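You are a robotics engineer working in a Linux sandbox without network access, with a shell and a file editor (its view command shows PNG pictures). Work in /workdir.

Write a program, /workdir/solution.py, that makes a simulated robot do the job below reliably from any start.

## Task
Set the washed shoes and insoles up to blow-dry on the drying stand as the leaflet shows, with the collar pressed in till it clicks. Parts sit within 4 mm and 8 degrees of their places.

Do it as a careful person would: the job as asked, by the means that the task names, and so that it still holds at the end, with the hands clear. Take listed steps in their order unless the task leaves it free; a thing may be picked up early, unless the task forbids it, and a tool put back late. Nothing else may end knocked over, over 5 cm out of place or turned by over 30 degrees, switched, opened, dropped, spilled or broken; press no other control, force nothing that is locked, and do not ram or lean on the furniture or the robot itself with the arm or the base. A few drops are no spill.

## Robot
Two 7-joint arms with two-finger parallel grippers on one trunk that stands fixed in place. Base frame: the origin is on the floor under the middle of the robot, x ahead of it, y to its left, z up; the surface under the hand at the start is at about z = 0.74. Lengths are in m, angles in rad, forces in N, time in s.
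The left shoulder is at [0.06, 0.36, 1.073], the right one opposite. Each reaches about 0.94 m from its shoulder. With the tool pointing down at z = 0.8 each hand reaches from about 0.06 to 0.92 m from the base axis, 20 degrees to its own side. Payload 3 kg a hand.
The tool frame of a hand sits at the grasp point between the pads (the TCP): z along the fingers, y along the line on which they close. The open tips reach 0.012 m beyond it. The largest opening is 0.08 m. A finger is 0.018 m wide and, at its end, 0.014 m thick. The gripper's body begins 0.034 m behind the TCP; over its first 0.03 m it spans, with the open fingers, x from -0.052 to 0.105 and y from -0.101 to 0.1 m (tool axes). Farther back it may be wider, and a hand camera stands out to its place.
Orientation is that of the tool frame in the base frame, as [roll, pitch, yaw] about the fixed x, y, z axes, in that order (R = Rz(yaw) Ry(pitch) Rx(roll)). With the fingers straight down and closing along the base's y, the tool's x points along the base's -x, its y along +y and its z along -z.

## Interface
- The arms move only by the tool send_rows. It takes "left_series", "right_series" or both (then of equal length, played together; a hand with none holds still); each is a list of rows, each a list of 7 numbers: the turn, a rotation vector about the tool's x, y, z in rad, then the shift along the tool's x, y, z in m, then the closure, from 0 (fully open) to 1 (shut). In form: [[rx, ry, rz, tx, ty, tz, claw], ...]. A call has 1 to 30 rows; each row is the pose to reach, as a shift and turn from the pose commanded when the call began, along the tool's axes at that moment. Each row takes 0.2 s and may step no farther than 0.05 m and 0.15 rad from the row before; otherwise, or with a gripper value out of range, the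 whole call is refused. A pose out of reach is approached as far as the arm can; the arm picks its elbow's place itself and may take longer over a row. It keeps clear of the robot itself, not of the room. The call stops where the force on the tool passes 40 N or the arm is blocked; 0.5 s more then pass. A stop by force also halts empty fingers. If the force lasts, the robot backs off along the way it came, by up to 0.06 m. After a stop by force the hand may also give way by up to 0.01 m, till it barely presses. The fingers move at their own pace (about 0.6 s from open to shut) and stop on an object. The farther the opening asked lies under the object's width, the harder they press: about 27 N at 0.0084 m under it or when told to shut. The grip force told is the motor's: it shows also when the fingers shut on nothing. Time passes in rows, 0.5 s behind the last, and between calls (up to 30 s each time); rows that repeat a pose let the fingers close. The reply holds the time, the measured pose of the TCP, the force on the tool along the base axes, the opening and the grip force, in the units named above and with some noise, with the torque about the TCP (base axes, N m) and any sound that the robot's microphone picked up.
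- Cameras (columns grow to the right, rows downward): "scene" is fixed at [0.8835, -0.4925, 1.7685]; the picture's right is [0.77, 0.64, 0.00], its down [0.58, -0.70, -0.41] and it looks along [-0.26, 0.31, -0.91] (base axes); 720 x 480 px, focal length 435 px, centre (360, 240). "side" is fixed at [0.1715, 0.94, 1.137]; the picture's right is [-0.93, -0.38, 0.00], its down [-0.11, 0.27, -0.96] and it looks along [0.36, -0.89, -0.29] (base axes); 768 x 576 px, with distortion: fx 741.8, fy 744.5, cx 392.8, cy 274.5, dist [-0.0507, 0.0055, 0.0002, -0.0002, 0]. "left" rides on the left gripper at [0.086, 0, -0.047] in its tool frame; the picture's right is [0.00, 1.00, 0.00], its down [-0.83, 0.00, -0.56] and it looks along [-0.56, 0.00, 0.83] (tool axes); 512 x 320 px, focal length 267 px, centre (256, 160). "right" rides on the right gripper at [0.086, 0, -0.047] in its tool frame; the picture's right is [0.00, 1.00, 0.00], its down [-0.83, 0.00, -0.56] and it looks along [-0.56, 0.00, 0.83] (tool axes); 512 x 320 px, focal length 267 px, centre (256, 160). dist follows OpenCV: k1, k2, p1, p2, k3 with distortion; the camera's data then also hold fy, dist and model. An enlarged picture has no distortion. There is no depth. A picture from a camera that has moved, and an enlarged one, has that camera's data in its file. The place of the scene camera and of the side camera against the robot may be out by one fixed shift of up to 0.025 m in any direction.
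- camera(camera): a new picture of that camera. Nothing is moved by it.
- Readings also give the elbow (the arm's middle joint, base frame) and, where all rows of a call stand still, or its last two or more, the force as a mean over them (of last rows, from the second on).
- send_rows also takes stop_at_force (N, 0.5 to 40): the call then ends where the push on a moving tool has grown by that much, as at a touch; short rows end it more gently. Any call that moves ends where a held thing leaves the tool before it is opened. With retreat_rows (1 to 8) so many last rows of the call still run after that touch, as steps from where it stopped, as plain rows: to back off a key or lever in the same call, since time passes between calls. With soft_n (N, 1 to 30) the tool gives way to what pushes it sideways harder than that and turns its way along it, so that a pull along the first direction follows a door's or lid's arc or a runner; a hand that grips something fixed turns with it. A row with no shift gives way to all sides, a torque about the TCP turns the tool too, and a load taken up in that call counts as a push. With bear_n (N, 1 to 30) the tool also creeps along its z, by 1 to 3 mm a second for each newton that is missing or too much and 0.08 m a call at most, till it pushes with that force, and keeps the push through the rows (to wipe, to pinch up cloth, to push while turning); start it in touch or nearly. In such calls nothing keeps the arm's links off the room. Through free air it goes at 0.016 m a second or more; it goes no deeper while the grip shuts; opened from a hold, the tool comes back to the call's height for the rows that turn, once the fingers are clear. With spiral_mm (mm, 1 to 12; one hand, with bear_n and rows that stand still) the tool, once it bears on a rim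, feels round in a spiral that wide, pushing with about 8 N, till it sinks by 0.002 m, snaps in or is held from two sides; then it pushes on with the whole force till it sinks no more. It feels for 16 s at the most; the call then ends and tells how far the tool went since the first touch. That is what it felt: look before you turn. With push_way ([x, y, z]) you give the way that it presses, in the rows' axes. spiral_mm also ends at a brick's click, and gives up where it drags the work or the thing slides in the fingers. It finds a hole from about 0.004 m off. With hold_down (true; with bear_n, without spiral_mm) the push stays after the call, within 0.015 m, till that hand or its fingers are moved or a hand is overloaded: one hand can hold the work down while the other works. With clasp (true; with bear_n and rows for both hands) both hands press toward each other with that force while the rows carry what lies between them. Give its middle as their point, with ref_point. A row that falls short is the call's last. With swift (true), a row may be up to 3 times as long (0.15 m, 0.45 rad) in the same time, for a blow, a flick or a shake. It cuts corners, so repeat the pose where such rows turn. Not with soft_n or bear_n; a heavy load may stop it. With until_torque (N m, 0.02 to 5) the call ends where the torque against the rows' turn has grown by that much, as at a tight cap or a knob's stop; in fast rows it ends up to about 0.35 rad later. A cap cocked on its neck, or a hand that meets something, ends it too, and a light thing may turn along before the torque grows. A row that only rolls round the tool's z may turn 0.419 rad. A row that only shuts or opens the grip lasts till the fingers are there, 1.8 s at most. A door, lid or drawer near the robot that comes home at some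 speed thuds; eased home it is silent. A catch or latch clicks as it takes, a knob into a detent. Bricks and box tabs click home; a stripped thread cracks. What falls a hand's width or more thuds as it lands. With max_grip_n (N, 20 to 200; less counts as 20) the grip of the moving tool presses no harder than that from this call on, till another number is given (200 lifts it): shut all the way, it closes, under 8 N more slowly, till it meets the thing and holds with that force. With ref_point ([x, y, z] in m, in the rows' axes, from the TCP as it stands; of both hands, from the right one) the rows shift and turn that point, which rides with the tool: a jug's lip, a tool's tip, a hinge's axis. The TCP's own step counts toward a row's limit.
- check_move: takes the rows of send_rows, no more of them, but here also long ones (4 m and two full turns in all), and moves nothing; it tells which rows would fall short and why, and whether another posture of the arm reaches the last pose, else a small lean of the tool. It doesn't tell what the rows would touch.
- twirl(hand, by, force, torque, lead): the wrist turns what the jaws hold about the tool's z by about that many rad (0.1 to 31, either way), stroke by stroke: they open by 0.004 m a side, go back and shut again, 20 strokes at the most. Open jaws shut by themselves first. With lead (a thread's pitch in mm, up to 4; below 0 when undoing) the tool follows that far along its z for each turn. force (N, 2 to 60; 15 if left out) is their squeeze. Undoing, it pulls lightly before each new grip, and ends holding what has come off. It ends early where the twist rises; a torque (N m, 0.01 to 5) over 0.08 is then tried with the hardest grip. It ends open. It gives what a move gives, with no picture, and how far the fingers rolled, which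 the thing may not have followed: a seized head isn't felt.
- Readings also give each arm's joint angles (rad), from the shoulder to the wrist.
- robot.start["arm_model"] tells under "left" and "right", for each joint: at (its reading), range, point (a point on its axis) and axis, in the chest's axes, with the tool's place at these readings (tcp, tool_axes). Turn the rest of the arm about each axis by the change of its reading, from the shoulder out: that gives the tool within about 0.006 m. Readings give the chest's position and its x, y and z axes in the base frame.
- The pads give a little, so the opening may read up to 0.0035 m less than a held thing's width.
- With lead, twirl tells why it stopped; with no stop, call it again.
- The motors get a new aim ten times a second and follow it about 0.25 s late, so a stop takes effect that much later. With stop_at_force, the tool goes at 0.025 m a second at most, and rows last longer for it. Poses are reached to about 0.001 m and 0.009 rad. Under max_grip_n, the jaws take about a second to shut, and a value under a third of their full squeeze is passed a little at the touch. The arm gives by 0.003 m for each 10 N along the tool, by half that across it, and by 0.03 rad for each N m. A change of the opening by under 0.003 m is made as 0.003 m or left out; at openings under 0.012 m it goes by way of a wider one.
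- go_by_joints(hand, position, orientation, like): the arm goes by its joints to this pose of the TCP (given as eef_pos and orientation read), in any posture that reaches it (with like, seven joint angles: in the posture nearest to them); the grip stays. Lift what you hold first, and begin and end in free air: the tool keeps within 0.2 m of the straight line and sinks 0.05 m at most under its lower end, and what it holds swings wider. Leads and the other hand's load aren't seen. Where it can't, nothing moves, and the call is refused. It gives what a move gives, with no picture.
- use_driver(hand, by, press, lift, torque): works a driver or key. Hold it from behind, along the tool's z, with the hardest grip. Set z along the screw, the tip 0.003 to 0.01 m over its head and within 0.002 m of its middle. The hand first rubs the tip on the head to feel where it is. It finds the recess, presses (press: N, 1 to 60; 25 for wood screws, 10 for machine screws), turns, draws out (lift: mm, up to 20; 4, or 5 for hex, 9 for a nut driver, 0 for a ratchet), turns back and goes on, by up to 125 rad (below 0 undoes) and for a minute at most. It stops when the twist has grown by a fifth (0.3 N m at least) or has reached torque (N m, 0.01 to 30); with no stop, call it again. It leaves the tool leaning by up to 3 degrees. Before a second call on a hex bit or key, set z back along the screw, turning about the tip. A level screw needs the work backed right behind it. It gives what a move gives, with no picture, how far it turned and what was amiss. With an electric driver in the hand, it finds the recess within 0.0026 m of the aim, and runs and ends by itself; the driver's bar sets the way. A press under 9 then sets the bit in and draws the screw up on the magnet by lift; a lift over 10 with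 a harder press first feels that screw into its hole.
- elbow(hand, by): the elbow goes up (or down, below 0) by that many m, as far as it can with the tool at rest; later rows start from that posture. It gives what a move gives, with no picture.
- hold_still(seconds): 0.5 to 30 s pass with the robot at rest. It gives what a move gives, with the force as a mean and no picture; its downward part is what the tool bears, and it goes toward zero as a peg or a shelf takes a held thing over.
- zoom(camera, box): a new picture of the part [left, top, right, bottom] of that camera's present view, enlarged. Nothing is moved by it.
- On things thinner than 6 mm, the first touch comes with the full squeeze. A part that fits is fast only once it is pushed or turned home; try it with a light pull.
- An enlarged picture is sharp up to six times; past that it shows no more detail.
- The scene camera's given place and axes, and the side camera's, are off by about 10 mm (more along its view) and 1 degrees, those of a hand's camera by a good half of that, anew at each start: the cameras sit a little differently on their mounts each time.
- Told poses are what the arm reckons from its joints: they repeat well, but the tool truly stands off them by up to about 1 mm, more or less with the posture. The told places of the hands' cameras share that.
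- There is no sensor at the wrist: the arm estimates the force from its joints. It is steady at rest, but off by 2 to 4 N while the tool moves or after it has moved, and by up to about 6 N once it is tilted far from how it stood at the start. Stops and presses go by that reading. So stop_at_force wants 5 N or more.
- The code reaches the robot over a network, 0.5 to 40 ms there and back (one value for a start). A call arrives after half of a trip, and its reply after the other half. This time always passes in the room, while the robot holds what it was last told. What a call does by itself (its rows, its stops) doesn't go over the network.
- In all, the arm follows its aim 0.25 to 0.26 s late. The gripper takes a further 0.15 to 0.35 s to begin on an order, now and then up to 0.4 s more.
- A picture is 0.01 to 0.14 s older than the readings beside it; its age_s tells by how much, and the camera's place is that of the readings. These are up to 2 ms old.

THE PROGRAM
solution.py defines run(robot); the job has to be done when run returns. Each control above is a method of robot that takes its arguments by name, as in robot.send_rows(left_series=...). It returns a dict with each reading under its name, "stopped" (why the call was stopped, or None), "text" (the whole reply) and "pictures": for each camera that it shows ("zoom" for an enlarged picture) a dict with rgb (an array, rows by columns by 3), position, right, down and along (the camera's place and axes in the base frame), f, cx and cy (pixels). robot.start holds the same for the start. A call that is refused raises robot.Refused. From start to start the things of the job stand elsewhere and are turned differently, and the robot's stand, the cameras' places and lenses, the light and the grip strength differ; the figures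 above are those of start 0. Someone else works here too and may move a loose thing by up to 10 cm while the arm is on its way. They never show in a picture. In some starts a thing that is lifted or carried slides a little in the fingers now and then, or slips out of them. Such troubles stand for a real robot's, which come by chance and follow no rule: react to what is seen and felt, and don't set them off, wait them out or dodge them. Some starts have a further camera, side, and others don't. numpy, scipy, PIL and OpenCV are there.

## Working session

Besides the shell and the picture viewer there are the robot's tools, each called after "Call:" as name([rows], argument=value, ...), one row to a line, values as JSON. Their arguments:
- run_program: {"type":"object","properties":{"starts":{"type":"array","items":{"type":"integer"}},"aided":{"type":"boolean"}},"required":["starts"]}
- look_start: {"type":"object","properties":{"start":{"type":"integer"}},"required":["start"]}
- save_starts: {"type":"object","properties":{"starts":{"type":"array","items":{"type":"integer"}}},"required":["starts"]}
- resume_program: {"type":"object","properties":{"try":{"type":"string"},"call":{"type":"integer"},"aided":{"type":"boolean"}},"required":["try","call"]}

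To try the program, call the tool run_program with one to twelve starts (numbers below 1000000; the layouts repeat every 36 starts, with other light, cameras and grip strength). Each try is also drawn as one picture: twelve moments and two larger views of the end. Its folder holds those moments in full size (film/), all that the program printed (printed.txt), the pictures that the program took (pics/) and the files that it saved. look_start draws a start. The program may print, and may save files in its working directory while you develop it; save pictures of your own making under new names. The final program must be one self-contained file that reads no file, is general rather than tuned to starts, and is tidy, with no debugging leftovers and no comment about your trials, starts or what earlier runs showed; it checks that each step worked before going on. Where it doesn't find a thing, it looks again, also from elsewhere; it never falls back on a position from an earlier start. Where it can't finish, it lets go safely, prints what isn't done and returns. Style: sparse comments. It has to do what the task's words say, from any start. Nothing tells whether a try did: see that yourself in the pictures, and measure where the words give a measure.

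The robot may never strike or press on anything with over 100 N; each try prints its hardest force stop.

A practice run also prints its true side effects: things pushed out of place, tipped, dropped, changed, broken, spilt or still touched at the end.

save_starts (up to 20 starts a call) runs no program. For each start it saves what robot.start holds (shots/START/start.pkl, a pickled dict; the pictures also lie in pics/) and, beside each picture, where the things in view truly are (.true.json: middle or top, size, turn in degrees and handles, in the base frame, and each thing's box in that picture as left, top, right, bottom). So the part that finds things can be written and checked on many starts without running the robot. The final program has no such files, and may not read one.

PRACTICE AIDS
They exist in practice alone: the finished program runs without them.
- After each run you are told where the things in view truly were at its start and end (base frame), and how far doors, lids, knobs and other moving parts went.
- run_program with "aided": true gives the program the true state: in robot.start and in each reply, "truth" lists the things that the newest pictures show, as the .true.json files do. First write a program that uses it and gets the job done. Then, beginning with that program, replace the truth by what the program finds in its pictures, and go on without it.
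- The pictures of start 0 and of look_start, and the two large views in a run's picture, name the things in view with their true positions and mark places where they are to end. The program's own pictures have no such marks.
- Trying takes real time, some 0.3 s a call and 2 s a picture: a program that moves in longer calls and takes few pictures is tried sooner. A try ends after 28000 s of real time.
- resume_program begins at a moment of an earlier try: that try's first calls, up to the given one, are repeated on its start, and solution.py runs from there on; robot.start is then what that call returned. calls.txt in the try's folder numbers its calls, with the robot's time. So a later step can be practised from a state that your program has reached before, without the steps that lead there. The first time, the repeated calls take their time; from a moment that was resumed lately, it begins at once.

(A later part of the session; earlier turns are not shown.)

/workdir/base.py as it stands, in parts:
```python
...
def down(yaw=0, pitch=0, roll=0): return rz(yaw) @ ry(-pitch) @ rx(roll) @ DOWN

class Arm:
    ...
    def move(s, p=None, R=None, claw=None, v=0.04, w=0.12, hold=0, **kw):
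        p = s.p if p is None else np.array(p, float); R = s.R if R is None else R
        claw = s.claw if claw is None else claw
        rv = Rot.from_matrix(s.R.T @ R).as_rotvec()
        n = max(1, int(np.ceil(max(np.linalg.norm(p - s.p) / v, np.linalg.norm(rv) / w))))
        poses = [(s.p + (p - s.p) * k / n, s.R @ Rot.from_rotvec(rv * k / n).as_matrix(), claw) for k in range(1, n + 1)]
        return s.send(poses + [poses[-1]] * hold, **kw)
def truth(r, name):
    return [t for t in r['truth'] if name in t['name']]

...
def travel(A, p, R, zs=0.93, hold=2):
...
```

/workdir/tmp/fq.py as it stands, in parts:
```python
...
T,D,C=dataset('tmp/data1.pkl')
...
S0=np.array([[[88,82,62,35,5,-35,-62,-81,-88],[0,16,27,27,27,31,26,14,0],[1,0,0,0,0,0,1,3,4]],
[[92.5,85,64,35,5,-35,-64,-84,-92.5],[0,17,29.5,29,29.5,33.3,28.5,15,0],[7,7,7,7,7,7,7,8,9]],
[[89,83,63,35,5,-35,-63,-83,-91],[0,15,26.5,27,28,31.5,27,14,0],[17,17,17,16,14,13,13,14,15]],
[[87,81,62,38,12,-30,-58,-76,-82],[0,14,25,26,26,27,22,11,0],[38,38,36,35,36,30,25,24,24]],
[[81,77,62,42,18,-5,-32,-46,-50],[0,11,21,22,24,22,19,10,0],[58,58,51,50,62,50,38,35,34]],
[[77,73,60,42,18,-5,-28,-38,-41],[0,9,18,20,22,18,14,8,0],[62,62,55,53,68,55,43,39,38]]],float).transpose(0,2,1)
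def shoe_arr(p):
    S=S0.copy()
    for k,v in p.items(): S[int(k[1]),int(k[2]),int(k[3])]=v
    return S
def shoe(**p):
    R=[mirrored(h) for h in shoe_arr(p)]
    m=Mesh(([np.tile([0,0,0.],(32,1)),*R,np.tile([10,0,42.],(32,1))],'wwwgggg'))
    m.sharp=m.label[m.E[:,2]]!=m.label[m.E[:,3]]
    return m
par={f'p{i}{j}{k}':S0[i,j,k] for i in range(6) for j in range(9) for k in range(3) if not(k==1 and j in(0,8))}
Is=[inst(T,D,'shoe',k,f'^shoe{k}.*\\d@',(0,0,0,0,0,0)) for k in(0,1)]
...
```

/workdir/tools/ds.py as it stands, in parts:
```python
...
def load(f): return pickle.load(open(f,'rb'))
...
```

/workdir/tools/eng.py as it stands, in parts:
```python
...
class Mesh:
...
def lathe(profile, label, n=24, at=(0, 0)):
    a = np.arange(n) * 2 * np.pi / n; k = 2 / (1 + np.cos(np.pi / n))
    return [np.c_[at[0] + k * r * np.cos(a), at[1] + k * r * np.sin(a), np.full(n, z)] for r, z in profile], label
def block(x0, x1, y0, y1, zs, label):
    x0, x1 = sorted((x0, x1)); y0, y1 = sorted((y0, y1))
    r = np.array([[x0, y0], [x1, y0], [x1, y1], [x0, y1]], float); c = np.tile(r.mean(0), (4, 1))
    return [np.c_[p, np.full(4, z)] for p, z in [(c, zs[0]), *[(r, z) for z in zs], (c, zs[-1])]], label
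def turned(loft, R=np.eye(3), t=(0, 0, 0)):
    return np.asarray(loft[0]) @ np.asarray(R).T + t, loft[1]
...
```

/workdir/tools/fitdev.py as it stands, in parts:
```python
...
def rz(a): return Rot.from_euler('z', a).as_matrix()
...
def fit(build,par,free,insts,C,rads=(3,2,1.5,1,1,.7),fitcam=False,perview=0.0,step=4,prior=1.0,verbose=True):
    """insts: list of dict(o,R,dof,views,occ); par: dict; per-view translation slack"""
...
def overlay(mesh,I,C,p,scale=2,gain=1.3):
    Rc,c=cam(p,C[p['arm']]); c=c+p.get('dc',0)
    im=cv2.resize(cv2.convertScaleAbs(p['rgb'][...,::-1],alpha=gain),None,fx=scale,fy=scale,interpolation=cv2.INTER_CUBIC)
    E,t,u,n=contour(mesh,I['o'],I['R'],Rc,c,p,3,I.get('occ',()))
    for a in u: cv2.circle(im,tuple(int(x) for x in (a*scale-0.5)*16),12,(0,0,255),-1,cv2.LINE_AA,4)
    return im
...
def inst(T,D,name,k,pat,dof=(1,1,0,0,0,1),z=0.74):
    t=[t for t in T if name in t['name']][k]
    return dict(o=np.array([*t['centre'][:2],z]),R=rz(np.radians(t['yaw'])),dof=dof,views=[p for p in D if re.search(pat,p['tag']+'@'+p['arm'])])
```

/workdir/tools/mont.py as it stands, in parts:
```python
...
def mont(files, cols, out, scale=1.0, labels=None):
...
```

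View /workdir/tmp/a.png

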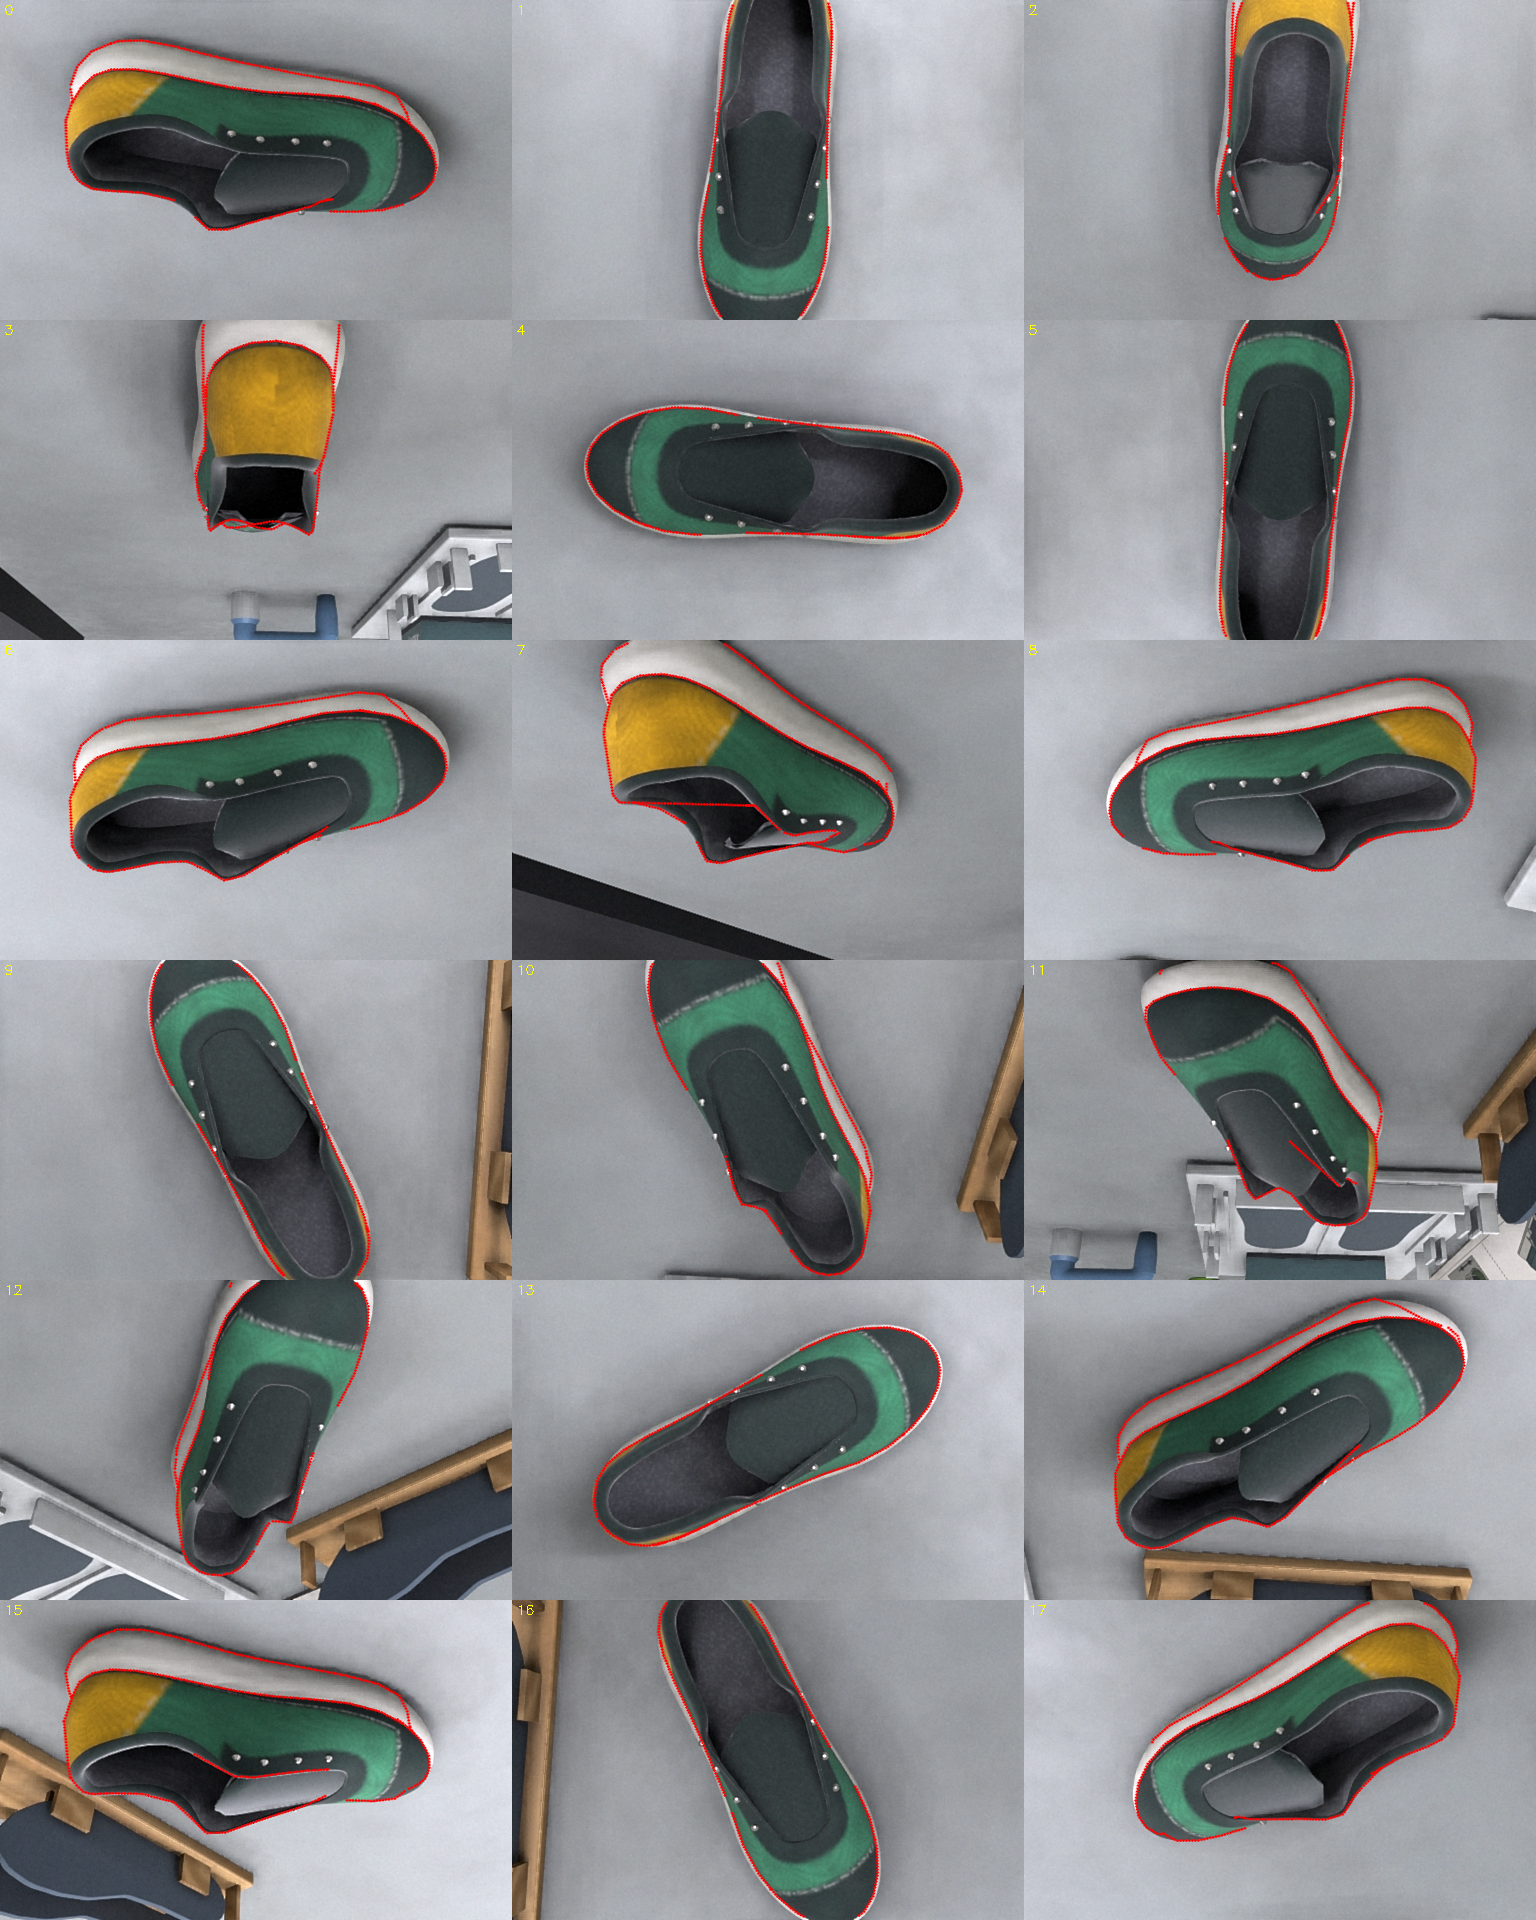

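```bash
cd /workdir; python3 - <<'EOF'
s=open('tmp/fq.py').read()
i=s.index("par={f'p")
s=s[:i]+'''S1=np.load('tmp/shoe.npy'); S0[2:]=S1[2:]
S0[0]=np.array([[90,83,64,35,5,-35,-63,-82,-89],[0,18,28,27.5,28,31.5,27,14,0],[1,0,0,0,0,0,2,7,10]]).T
S0[1]=np.array([[92.5,85,65,35,5,-35,-65,-85,-92.5],[0,19.5,30,29,29.5,33.3,29,15.5,0],[6,6,6,7,8,9,10,15,18]]).T
par={f'p{i}{j}{k}':S0[i,j,k] for i in range(6) for j in range(9) for k in range(3) if not(k==1 and j in(0,8))}
Is=[inst(T,D,'shoe',k,f'^shoe{k}.*\\\\d@',(0,0,0,0,0,0)) for k in(0,1)]
Is[0]['R']=rz(np.radians(86.38))
free=[k for k in par if not(k[1]=='0' and k[3]=='2' and k[2] in '12345')]
par=fit(shoe,par,free,Is,C,rads=(1.2,1.2,1.2,1,1,1,1,1),perview=0.7,verbose=True,prior=100,step=3)
m=shoe(**par); print(repr(shoe_arr(par).transpose(0,2,1).round(1).tolist())); np.save('tmp/shoe2.npy',shoe_arr(par))
out=[overlay(m,I,C,p,1.0) for I in Is for p in I['views']]
out=[out[i] for i in (0,3,4,7,10,14)]
def dryer(r0,z1,r1,r2,r3,z4,r4,r5,r6,h,hz,ha,hr,hl,c0,c1,cr):
    body=lathe([(0,0),(r0,0),(r0,z1),(r1,z1+.5),(r2,62),(r3,90),(r4,z4),(r5,126),(r6,135.5),(10,h-1.2),(0,h)],'mmmwwwpppp')
    handle=lathe([(hr,20),(hr,c0),(cr,c0),(cr,c1),(hr,c1),(hr,hl),(0,hl)],'pcccpp',16)
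    return Mesh(body,turned(handle,Rot.from_euler('y',90-ha,degrees=True).as_matrix(),(0,0,hz)))
par=dict(r0=19.5,z1=30,r1=20.5,r2=25,r3=27.5,z4=114,r4=28,r5=27.5,r6=21,h=140,hz=94,ha=3,hr=13,hl=113,c0=63,c1=103,cr=17)
I=inst(T,D,'hair',0,'^hair0.*\\\\d@',(1,)*6); R0=I['R']; I['o']=I['o']+R0@np.array([-.041,.072,.020]); I['R']=R0@Rot.from_euler('x',85,degrees=True).as_matrix()@rz(np.radians(-4))
fit(dryer,par,[],[I],C,rads=(6,5,4,3,2),perview=0.5,verbose=False)
par=fit(dryer,par,list(par),[I],C,rads=(3,2,2,1.5,1,1),perview=0.5)
out+=[overlay(dryer(**par),I,C,p,1.0) for p in I['views']][:6]
O=np.array([(-83,17),(-80,27),(-68,37),(-52,41),(-28,41),(-2,44),(22,55),(40,59),(56,61),(68,59),(78,53),(82.5,42),(80,32),(72,20),(60,9),(45,2),(30,0),(-55,0),(-68,3),(-79,9)],float)
t=np.roll(O,-1,0)-np.roll(O,1,0); Nn=t[:,::-1]*[-1,1]/np.linalg.norm(t,axis=1)[:,None]
def oline(p): return O+Nn*np.array([p[f'd{i}'] for i in range(len(O))])[:,None]
def insole(t,**p):
    o=oline(p); c=np.tile([0,25.],(len(o),1))
    return Mesh(([np.c_[q[:,0],np.full(len(o),y),q[:,1]] for q,y in((c,-t),(o,-t),(o,t),(c,t))],'nen'))
def rack(pz,cy,cg,ct,ch,c1,c2,cl,p1,p2,pw,pt,ph):
    parts=[block(-100,100,-32,32,[0,pz],'d')]
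    for s in(-1,1):
        parts+=[block(c-cl,c+cl,s*cy+t*cg,s*cy+t*(cg+ct),[pz,ch],'d') for c in(c1,c2) for t in(-1,1)]
        parts+=[block(c-pt,c+pt,s*cy-pw,s*cy+pw,[pz,ph],'d') for c in(p1,p2)]
    return Mesh(*parts)
rp=dict(pz=10,cy=20,cg=3.4,ct=3,ch=30,c1=-50,c2=45,cl=12,p1=91,p2=-91,pw=6,pt=1.5,ph=40)
K=inst(T,D,'insole holder',0,'^rack.*\\\\d@')
Is=[inst(T,D,'washed insole',k,'^rack.*\\\\d@',(1,)*6,z=0.75) for k in(0,1)]
par=dict(t=2,**{f'd{i}':0 for i in range(len(O))})
K['occ']=[(insole(**par),I['o'],I['R']) for I in Is]
rp=fit(rack,rp,list(rp),[K],C,rads=(2,1.5,1,1),perview=0.5,verbose=False)
for it in range(2):
  for k in(0,1): Is[k]['occ']=[(rack(**rp),K['o'],K['R']),(insole(**par),Is[1-k]['o'],Is[1-k]['R'])]
  par=fit(insole,par,[k for k in par if k not in('d16','d17')] if it else [],Is,C,rads=(2.5,2,1.5,1,1),perview=0.5,prior=20)
print(oline(par).round(1).tolist())
for I in Is: print('in rack',(K['R'].T@(I['o']-K['o'])*1000).round(2),Rot.from_matrix(K['R'].T@I['R']).as_euler('xyz',degrees=True))
out+=[overlay(insole(**par),I,C,p,1.0) for I in Is for p in I['views'][3:6]]
mont(out,3,'tmp/a.png')
'''
open('tmp/fq2.py','w').write(s)
EOF
python3 tmp/fq2.py | grep -v "^{'p0\|^rad"
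```

```text
pose [0.442 0.276 0.74 ] [ 0.   -0.   86.38]
pose [0.639 0.277 0.74 ] [  0.  -0. -63.]
[[[89.9, 83.2, 64.2, 34.9, 5.1, -35.1, -63.2, -82.1, -89.0], [0.0, 18.3, 28.5, 28.9, 29.3, 31.3, 27.4, 14.1, 0.0], [1.1, 0.0, 0.0, 0.0, 0.0, 0.0, 1.8, 7.0, 10.1]], [[93.3, 85.6, 65.2, 35.0, 4.8, -35.4, -64.4, -84.4, -92.6], [0.0, 20.3, 29.6, 30.0, 29.8, 34.0, 28.8, 14.6, 0.0], [6.2, 6.0, 5.6, 7.1, 7.6, 8.7, 9.8, 14.7, 17.9]], [[87.8, 81.1, 64.0, 35.4, 2.3, -34.0, -64.6, -84.2, -90.1], [0.0, 16.3, 24.3, 25.0, 25.9, 31.5, 27.5, 15.2, 0.0], [21.3, 21.6, 22.1, 20.7, 18.5, 16.4, 16.8, 20.4, 23.0]], [[88.4, 82.2, 64.2, 38.6, 11.5, -30.0, -58.6, -79.7, -83.3], [0.0, 16.8, 23.9, 25.1, 25.8, 28.8, 27.1, 13.2, 0.0], [37.3, 34.3, 34.9, 33.8, 35.8, 29.5, 24.9, 28.7, 25.2]], [[82.1, 76.1, 62.9, 39.4, 16.3, -4.7, -32.0, -45.8, -49.8], [0.0, 12.6, 19.9, 22.1, 23.2, 21.2, 17.7, 9.9, 0.0], [60.4, 61.8, 53.0, 48.5, 58.9, 50.5, 37.0, 34.8, 33.7]], [[79.7, 73.9, 62.4, 34.0, 16.8, -3.4, -29.8, -38.0, -41.9], [0.0, 11.5, 18.9, 18.6, 22.4, 19.6, 14.7, 8.4, 0.0], [65.0, 64.5, 56.8, 55.1, 65.7, 57.7, 44.1, 40.1, 40.4]]]
{'r0': 19.5, 'z1': 30.0, 'r1': 20.5, 'r2': 25.0, 'r3': 27.5, 'z4': 114.0, 'r4': 28.0, 'r5': 27.5, 'r6': 21.0, 'h': 140.0, 'hz': 94.0, 'ha': 3.0, 'hr': 13.0, 'hl': 113.0, 'c0': 63.0, 'c1': 103.0, 'cr': 17.0}
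pose [ 0.69973 -0.50321  0.75916] [85.5   5.74 95.51]
{'r0': 19.96, 'z1': 30.02, 'r1': 20.63, 'r2': 25.6, 'r3': 27.81, 'z4': 111.81, 'r4': 28.17, 'r5': 25.97, 'r6': 19.39, 'h': 139.29, 'hz': 92.35, 'ha': 3.75, 'hr': 13.45, 'hl': 112.69, 'c0': 63.47, 'c1': 101.11, 'cr': 17.25}
pose [ 0.70046 -0.50299  0.75948] [84.91  6.14 95.63]
{'pz': 8.49, 'cy': 20.07, 'cg': 3.74, 'ct': 3.05, 'ch': 28.83, 'c1': -50.21, 'c2': 45.16, 'cl': 12.19, 'p1': 91.48, 'p2': -91.34, 'pw': 5.89, 'pt': 1.6, 'ph': 38.52}
pose [0.78481 0.29307 0.74   ] [  0.   -0.  -93.3]
{'t': 2.0, 'd0': 0.0, 'd1': 0.0, 'd2': 0.0, 'd3': 0.0, 'd4': 0.0, 'd5': 0.0, 'd6': 0.0, 'd7': 0.0, 'd8': 0.0, 'd9': 0.0, 'd10': 0.0, 'd11': 0.0, 'd12': 0.0, 'd13': 0.0, 'd14': 0.0, 'd15': 0.0, 'd16': 0.0, 'd17': 0.0, 'd18': 0.0, 'd19': 0.0}
pose [0.76494 0.29418 0.7499 ] [  3.19  -0.74 -93.26]
pose [0.80513 0.29162 0.7498 ] [  3.31  -0.61 -93.22]
{'t': 1.94, 'd0': -0.37, 'd1': 0.58, 'd2': 0.49, 'd3': -0.27, 'd4': -0.34, 'd5': -0.66, 'd6': -0.06, 'd7': 0.8, 'd8': 0.55, 'd9': 0.65, 'd10': 0.34, 'd11': 0.48, 'd12': -1.59, 'd13': -1.51, 'd14': -1.18, 'd15': -0.33, 'd16': 0.0, 'd17': 0.0, 'd18': 1.95, 'd19': 0.34}
pose [0.76494 0.29378 0.74983] [  3.29  -0.46 -93.31]
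pose [0.80512 0.29151 0.74969] [  3.31  -0.37 -93.28]
[[-82.6, 17.0], [-80.5, 27.3], [-68.2, 37.4], [-52.0, 40.7], [-28.0, 40.7], [-1.8, 43.4], [22.0, 54.9], [39.9, 59.8], [56.0, 61.6], [68.2, 59.6], [78.3, 53.2], [83.0, 42.0], [78.6, 32.7], [70.9, 21.0], [59.3, 10.0], [44.9, 2.3], [30.0, 0.0], [-55.0, 0.0], [-68.7, 1.2], [-79.2, 8.8]]
in rack [  0.43 -19.88   9.83] [ 3.28798892 -0.45897404 -0.01418622]
in rack [ 0.39 20.37  9.69] [ 3.30967263 -0.37037629  0.01208999]
```

View /workdir/tmp/a.png

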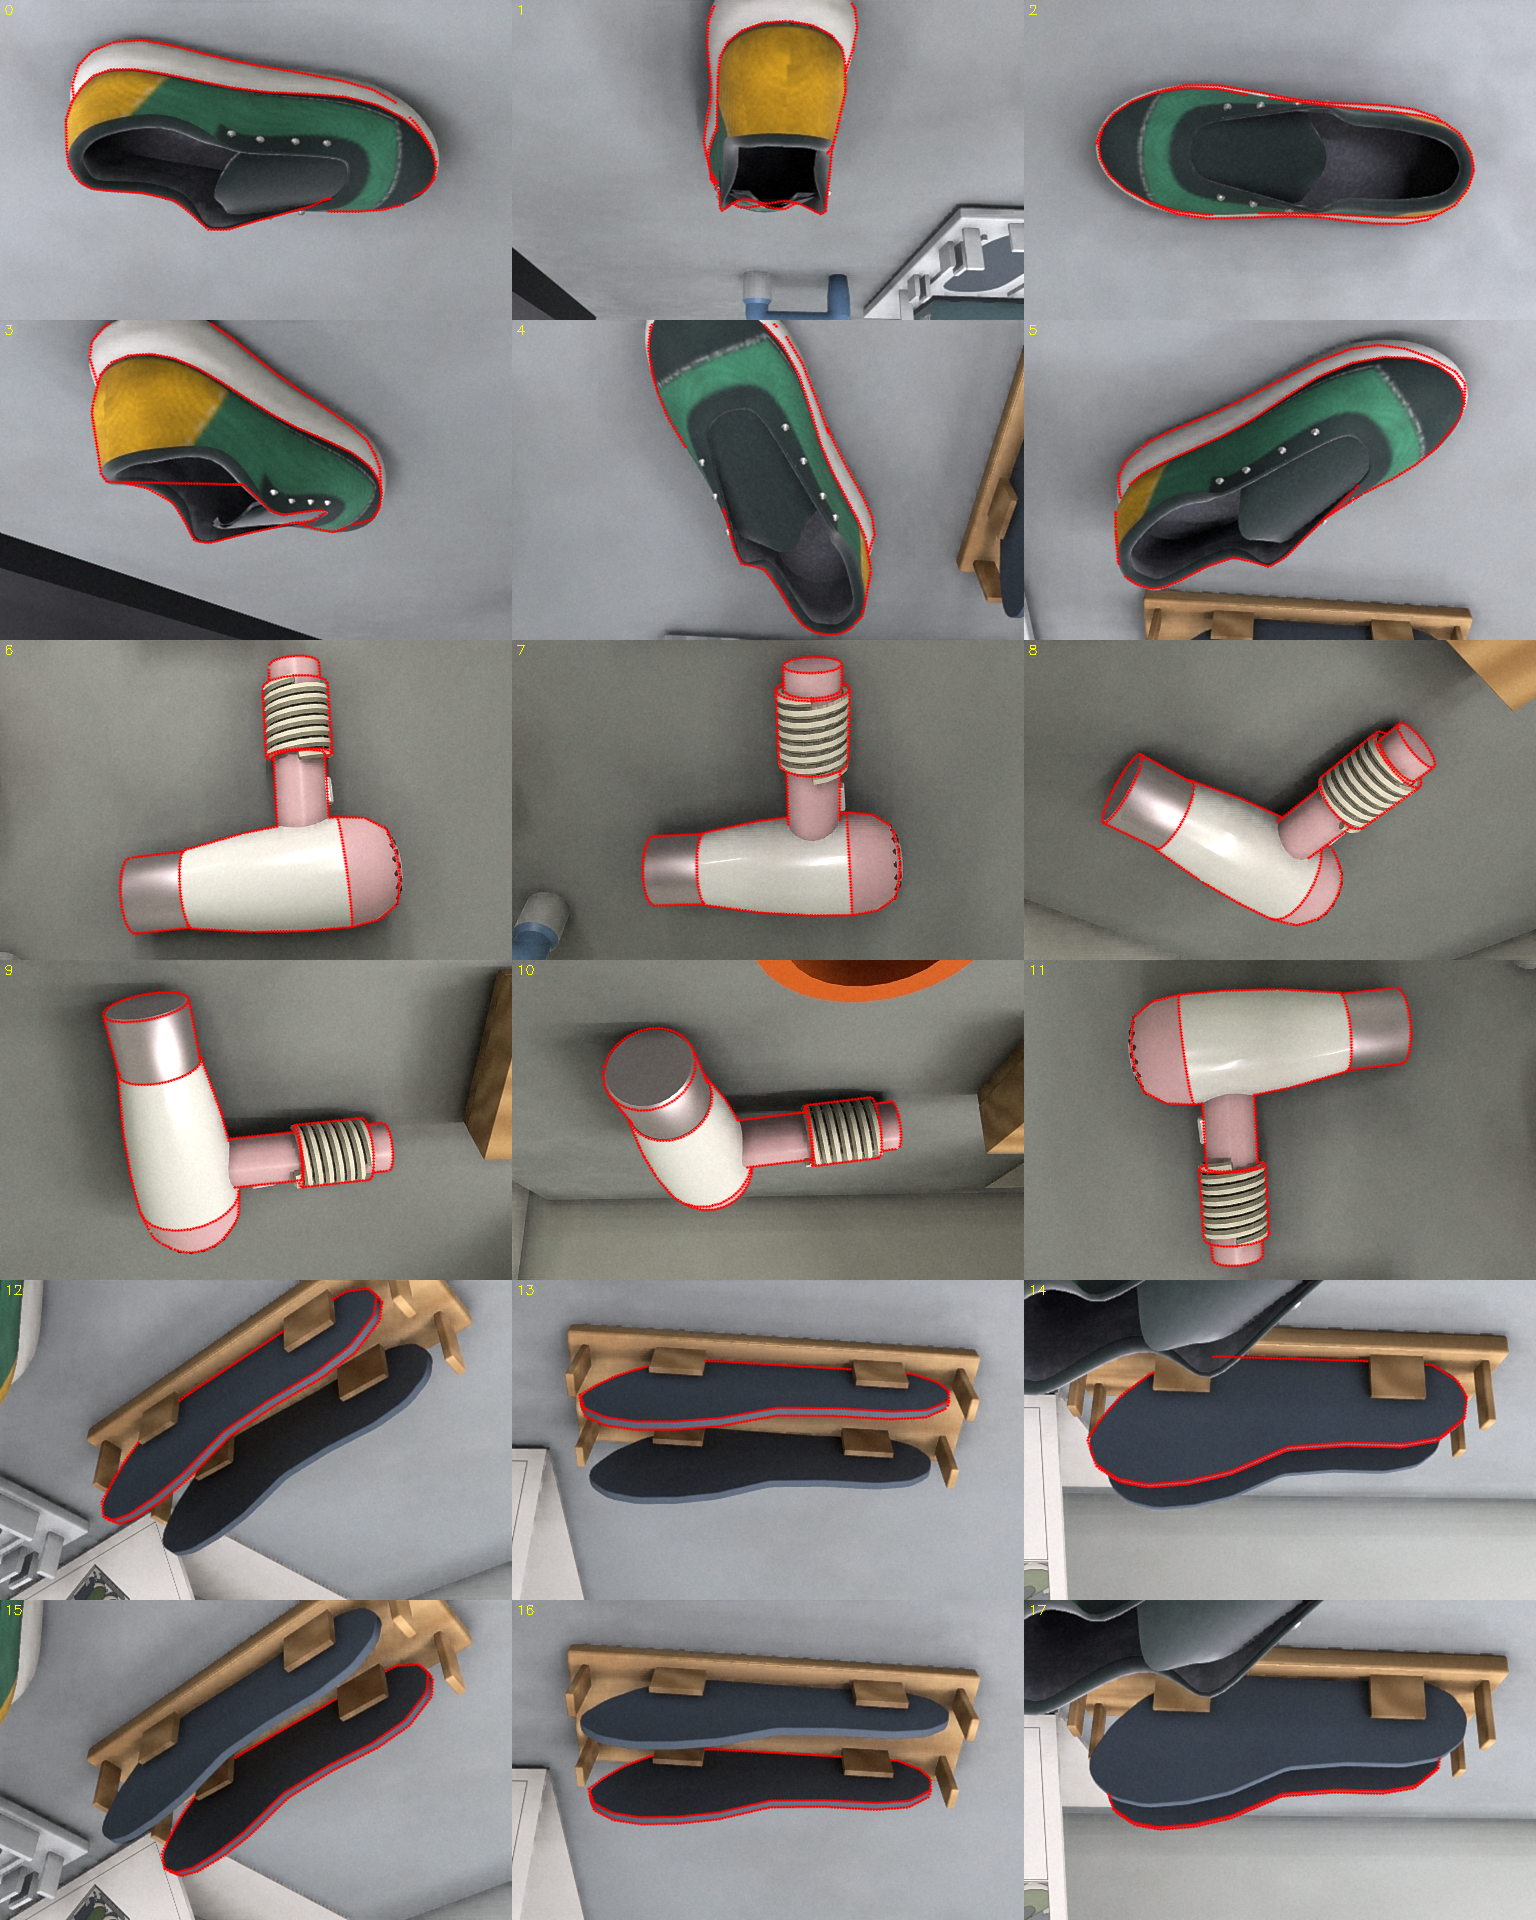

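```bash
cd /workdir; cat > exp1.py <<'EOF'
def run(robot):
    L = Arm(robot, 'left'); R = Arm(robot, 'right')
    def fr(name):
        t = truth(robot.start, name)[0]; return np.array([*t['centre'][:2], 0.74]), np.radians(t['yaw'])
    def push(A, name, a, b, yaw):
        o, y = fr(name); a = o + rz(y) @ a; b = o + rz(y) @ b
        A.claw = 1
        travel(A, a + [0, 0, 0.1], down(y + yaw), zs=0.95); A.move(a, hold=3)
        f0 = A.F.copy()
        for k in range(1, 9):
            r = A.move(a + (b - a) * k / 8, hold=3, stop_at_force=14)
            print(name, k, A.mp, (A.F - f0).round(1), r['stopped'])
            if r['stopped']: break
        A.move(a); A.move(a + [0, 0, 0.2], hold=2)
        r = robot.camera(camera='scene')
        print([t for t in r['truth'] if name in t['name']])
    push(L, 'insole holder', [0, -0.032 - 0.020, 0.015], [0, -0.032 - 0.004, 0.015], np.pi / 2 + 0.0 - np.pi / 2)
    travel(L, [0.35, 0.45, 1.05], down(0))
    push(R, 'stand', [0.07, -0.070 - 0.020, 0.035], [0.07, -0.070 - 0.004, 0.035], np.pi)
    push(R, 'dryer holder', [0.045 + 0.020, 0, 0.03], [0.045 + 0.004, 0, 0.03], np.pi / 2)
EOF
cat base.py exp1.py > solution.py
```

```text
(no output)
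```

Call:
run_program(starts=[1], aided=true)

```text
start 1: the program ran to its end; ended at 54 s after 33 calls; force stops 1, the hardest at 40 N; side effects: none; picture: runs/007_start1/film.png
truly, at the start (base frame, m): drying stand middle [0.676, -0.043, 0.761], turned -94.0 degrees; washed green shoe middle [0.442, 0.276, 0.774], turned 86.0 degrees; washed insole middle [0.764, 0.294, 0.782], turned -93.0 degrees; pipe joiner middle [0.627, -0.291, 0.771], turned 7.0 degrees; air spout middle [0.588, -0.534, 0.768], turned -28.0 degrees; washed green shoe middle [0.639, 0.277, 0.774], turned -63.0 degrees; washed insole middle [0.804, 0.292, 0.782], turned -93.0 degrees; pipe joiner middle [0.45, -0.309, 0.771], turned 118.0 degrees; air spout middle [0.467, -0.064, 0.768], turned 178.0 degrees; scent cartridge middle [0.538, -0.296, 0.751], turned 53.0 degrees; travel hair dryer middle [0.765, -0.454, 0.761], turned 96.0 degrees; dryer collar middle [0.591, -0.429, 0.76], turned -85.0 degrees; wooden dryer holder middle [0.738, -0.29, 0.758], turned -90.0 degrees; wooden insole holder middle [0.785, 0.293, 0.76], turned -93.0 degrees; leaflet middle [0.917, -0.04, 0.873], turned -90.0 degrees
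truly, at the end (base frame, m): drying stand middle [0.68, -0.043, 0.761], turned -93.0 degrees; washed green shoe middle [0.442, 0.276, 0.774], turned 86.0 degrees; washed insole middle [0.763, 0.294, 0.782], turned -93.0 degrees; pipe joiner middle [0.627, -0.291, 0.771], turned 7.0 degrees; air spout middle [0.588, -0.534, 0.768], turned -28.0 degrees; washed green shoe middle [0.639, 0.277, 0.774], turned -63.0 degrees; washed insole middle [0.803, 0.292, 0.782], turned -93.0 degrees; pipe joiner middle [0.45, -0.309, 0.771], turned 118.0 degrees; air spout middle [0.467, -0.064, 0.768], turned 178.0 degrees; scent cartridge middle [0.538, -0.296, 0.751], turned 53.0 degrees; travel hair dryer middle [0.765, -0.454, 0.761], turned 96.0 degrees; dryer collar middle [0.591, -0.429, 0.76], turned -85.0 degrees; wooden dryer holder middle [0.739, -0.282, 0.758], turned -90.0 degrees; leaflet middle [0.917, -0.04, 0.873], turned -90.0 degrees
STOP stopped in row 4 (left hand): the force on the tool passed its limit at 40 N (the readings are from after the stop); the commanded pose is now the measured one
STOP stopped in row 2 (left hand): the force on the tool changed by as much as was asked; the commanded pose now lies on the row's line, as far along as the tool got
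insole holder 1 [0.738  0.2947 0.7703] [-1.4  1.2  0.8] stopped in row 2 (left hand): the force on the tool changed by as much as was asked; the commanded pose now lies on the row's line, as far along as the tool got
[{'name': 'wooden insole holder', 'centre': [0.785, 0.293, 0.76], 'size': [0.2, 0.064, 0.04], 'yaw': -93.0, 'tilt': 0, 'foot_top_z': [0.74, 0.78]}]
stand 1 [ 0.5831 -0.1066  0.7754] [ 0.7 -0.5  1.1] None
stand 2 [ 0.5853 -0.1069  0.7753] [-0.7 -0.3  1.2] None
stand 3 [ 0.5865 -0.1069  0.775 ] [-0.2  0.7  1.7] None
stand 4 [ 0.5875 -0.1069  0.7756] [-4.7 -0.1  3.2] None
stand 5 [ 0.5875 -0.1069  0.7756] [-10.6  -1.2   4.6] None
stand 6 [ 0.5898 -0.1066  0.7764] [-9.6 -0.1  6.3] None
stand 7 [ 0.5914 -0.1065  0.7762] [-10.9   0.8   4.4] None
STOP stopped in row 2 (right hand): the force on the tool changed by as much as was asked; the commanded pose now lies on the row's line, as far along as the tool got
stand 8 [ 0.5928 -0.1062  0.7764] [-2.1  1.1 -0.1] stopped in row 2 (right hand): the force on the tool changed by as much as was asked; the commanded pose now lies on the row's line, as far along as the tool got
[{'name': 'drying stand', 'centre': [0.68, -0.043, 0.761], 'size': [0.34, 0.23, 0.042], 'yaw': -93.0, 'tilt': 0, 'foot_top_z': [0.74, 0.782]}]
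dryer holder 1 [ 0.7376 -0.3535  0.7688] [ 1.7 -0.4  0. ] None
dryer holder 2 [ 0.7373 -0.3514  0.7689] [ 2.2 -0.2  1.3] None
dryer holder 3 [ 0.738  -0.3496  0.7689] [2.3 0.4 1.4] None
dryer holder 4 [ 0.738  -0.3476  0.7696] [ 2.7 -0.8  2.2] None
dryer holder 5 [ 0.7379 -0.3454  0.7702] [ 2.4 -0.3  1.7] None
dryer holder 6 [ 0.7379 -0.3434  0.7703] [ 1.1 -2.5  2.2] None
dryer holder 7 [ 0.7377 -0.3414  0.77  ] [ 0.9 -1.9  3.6] None
dryer holder 8 [ 0.7377 -0.3397  0.7704] [ 3.  -3.   4.4] None
[{'name': 'wooden dryer holder', 'centre': [0.739, -0.282, 0.758], 'size': [0.09, 0.09, 0.036], 'yaw': -90.0, 'tilt': 0, 'foot_top_z': [0.74, 0.776]}]
```

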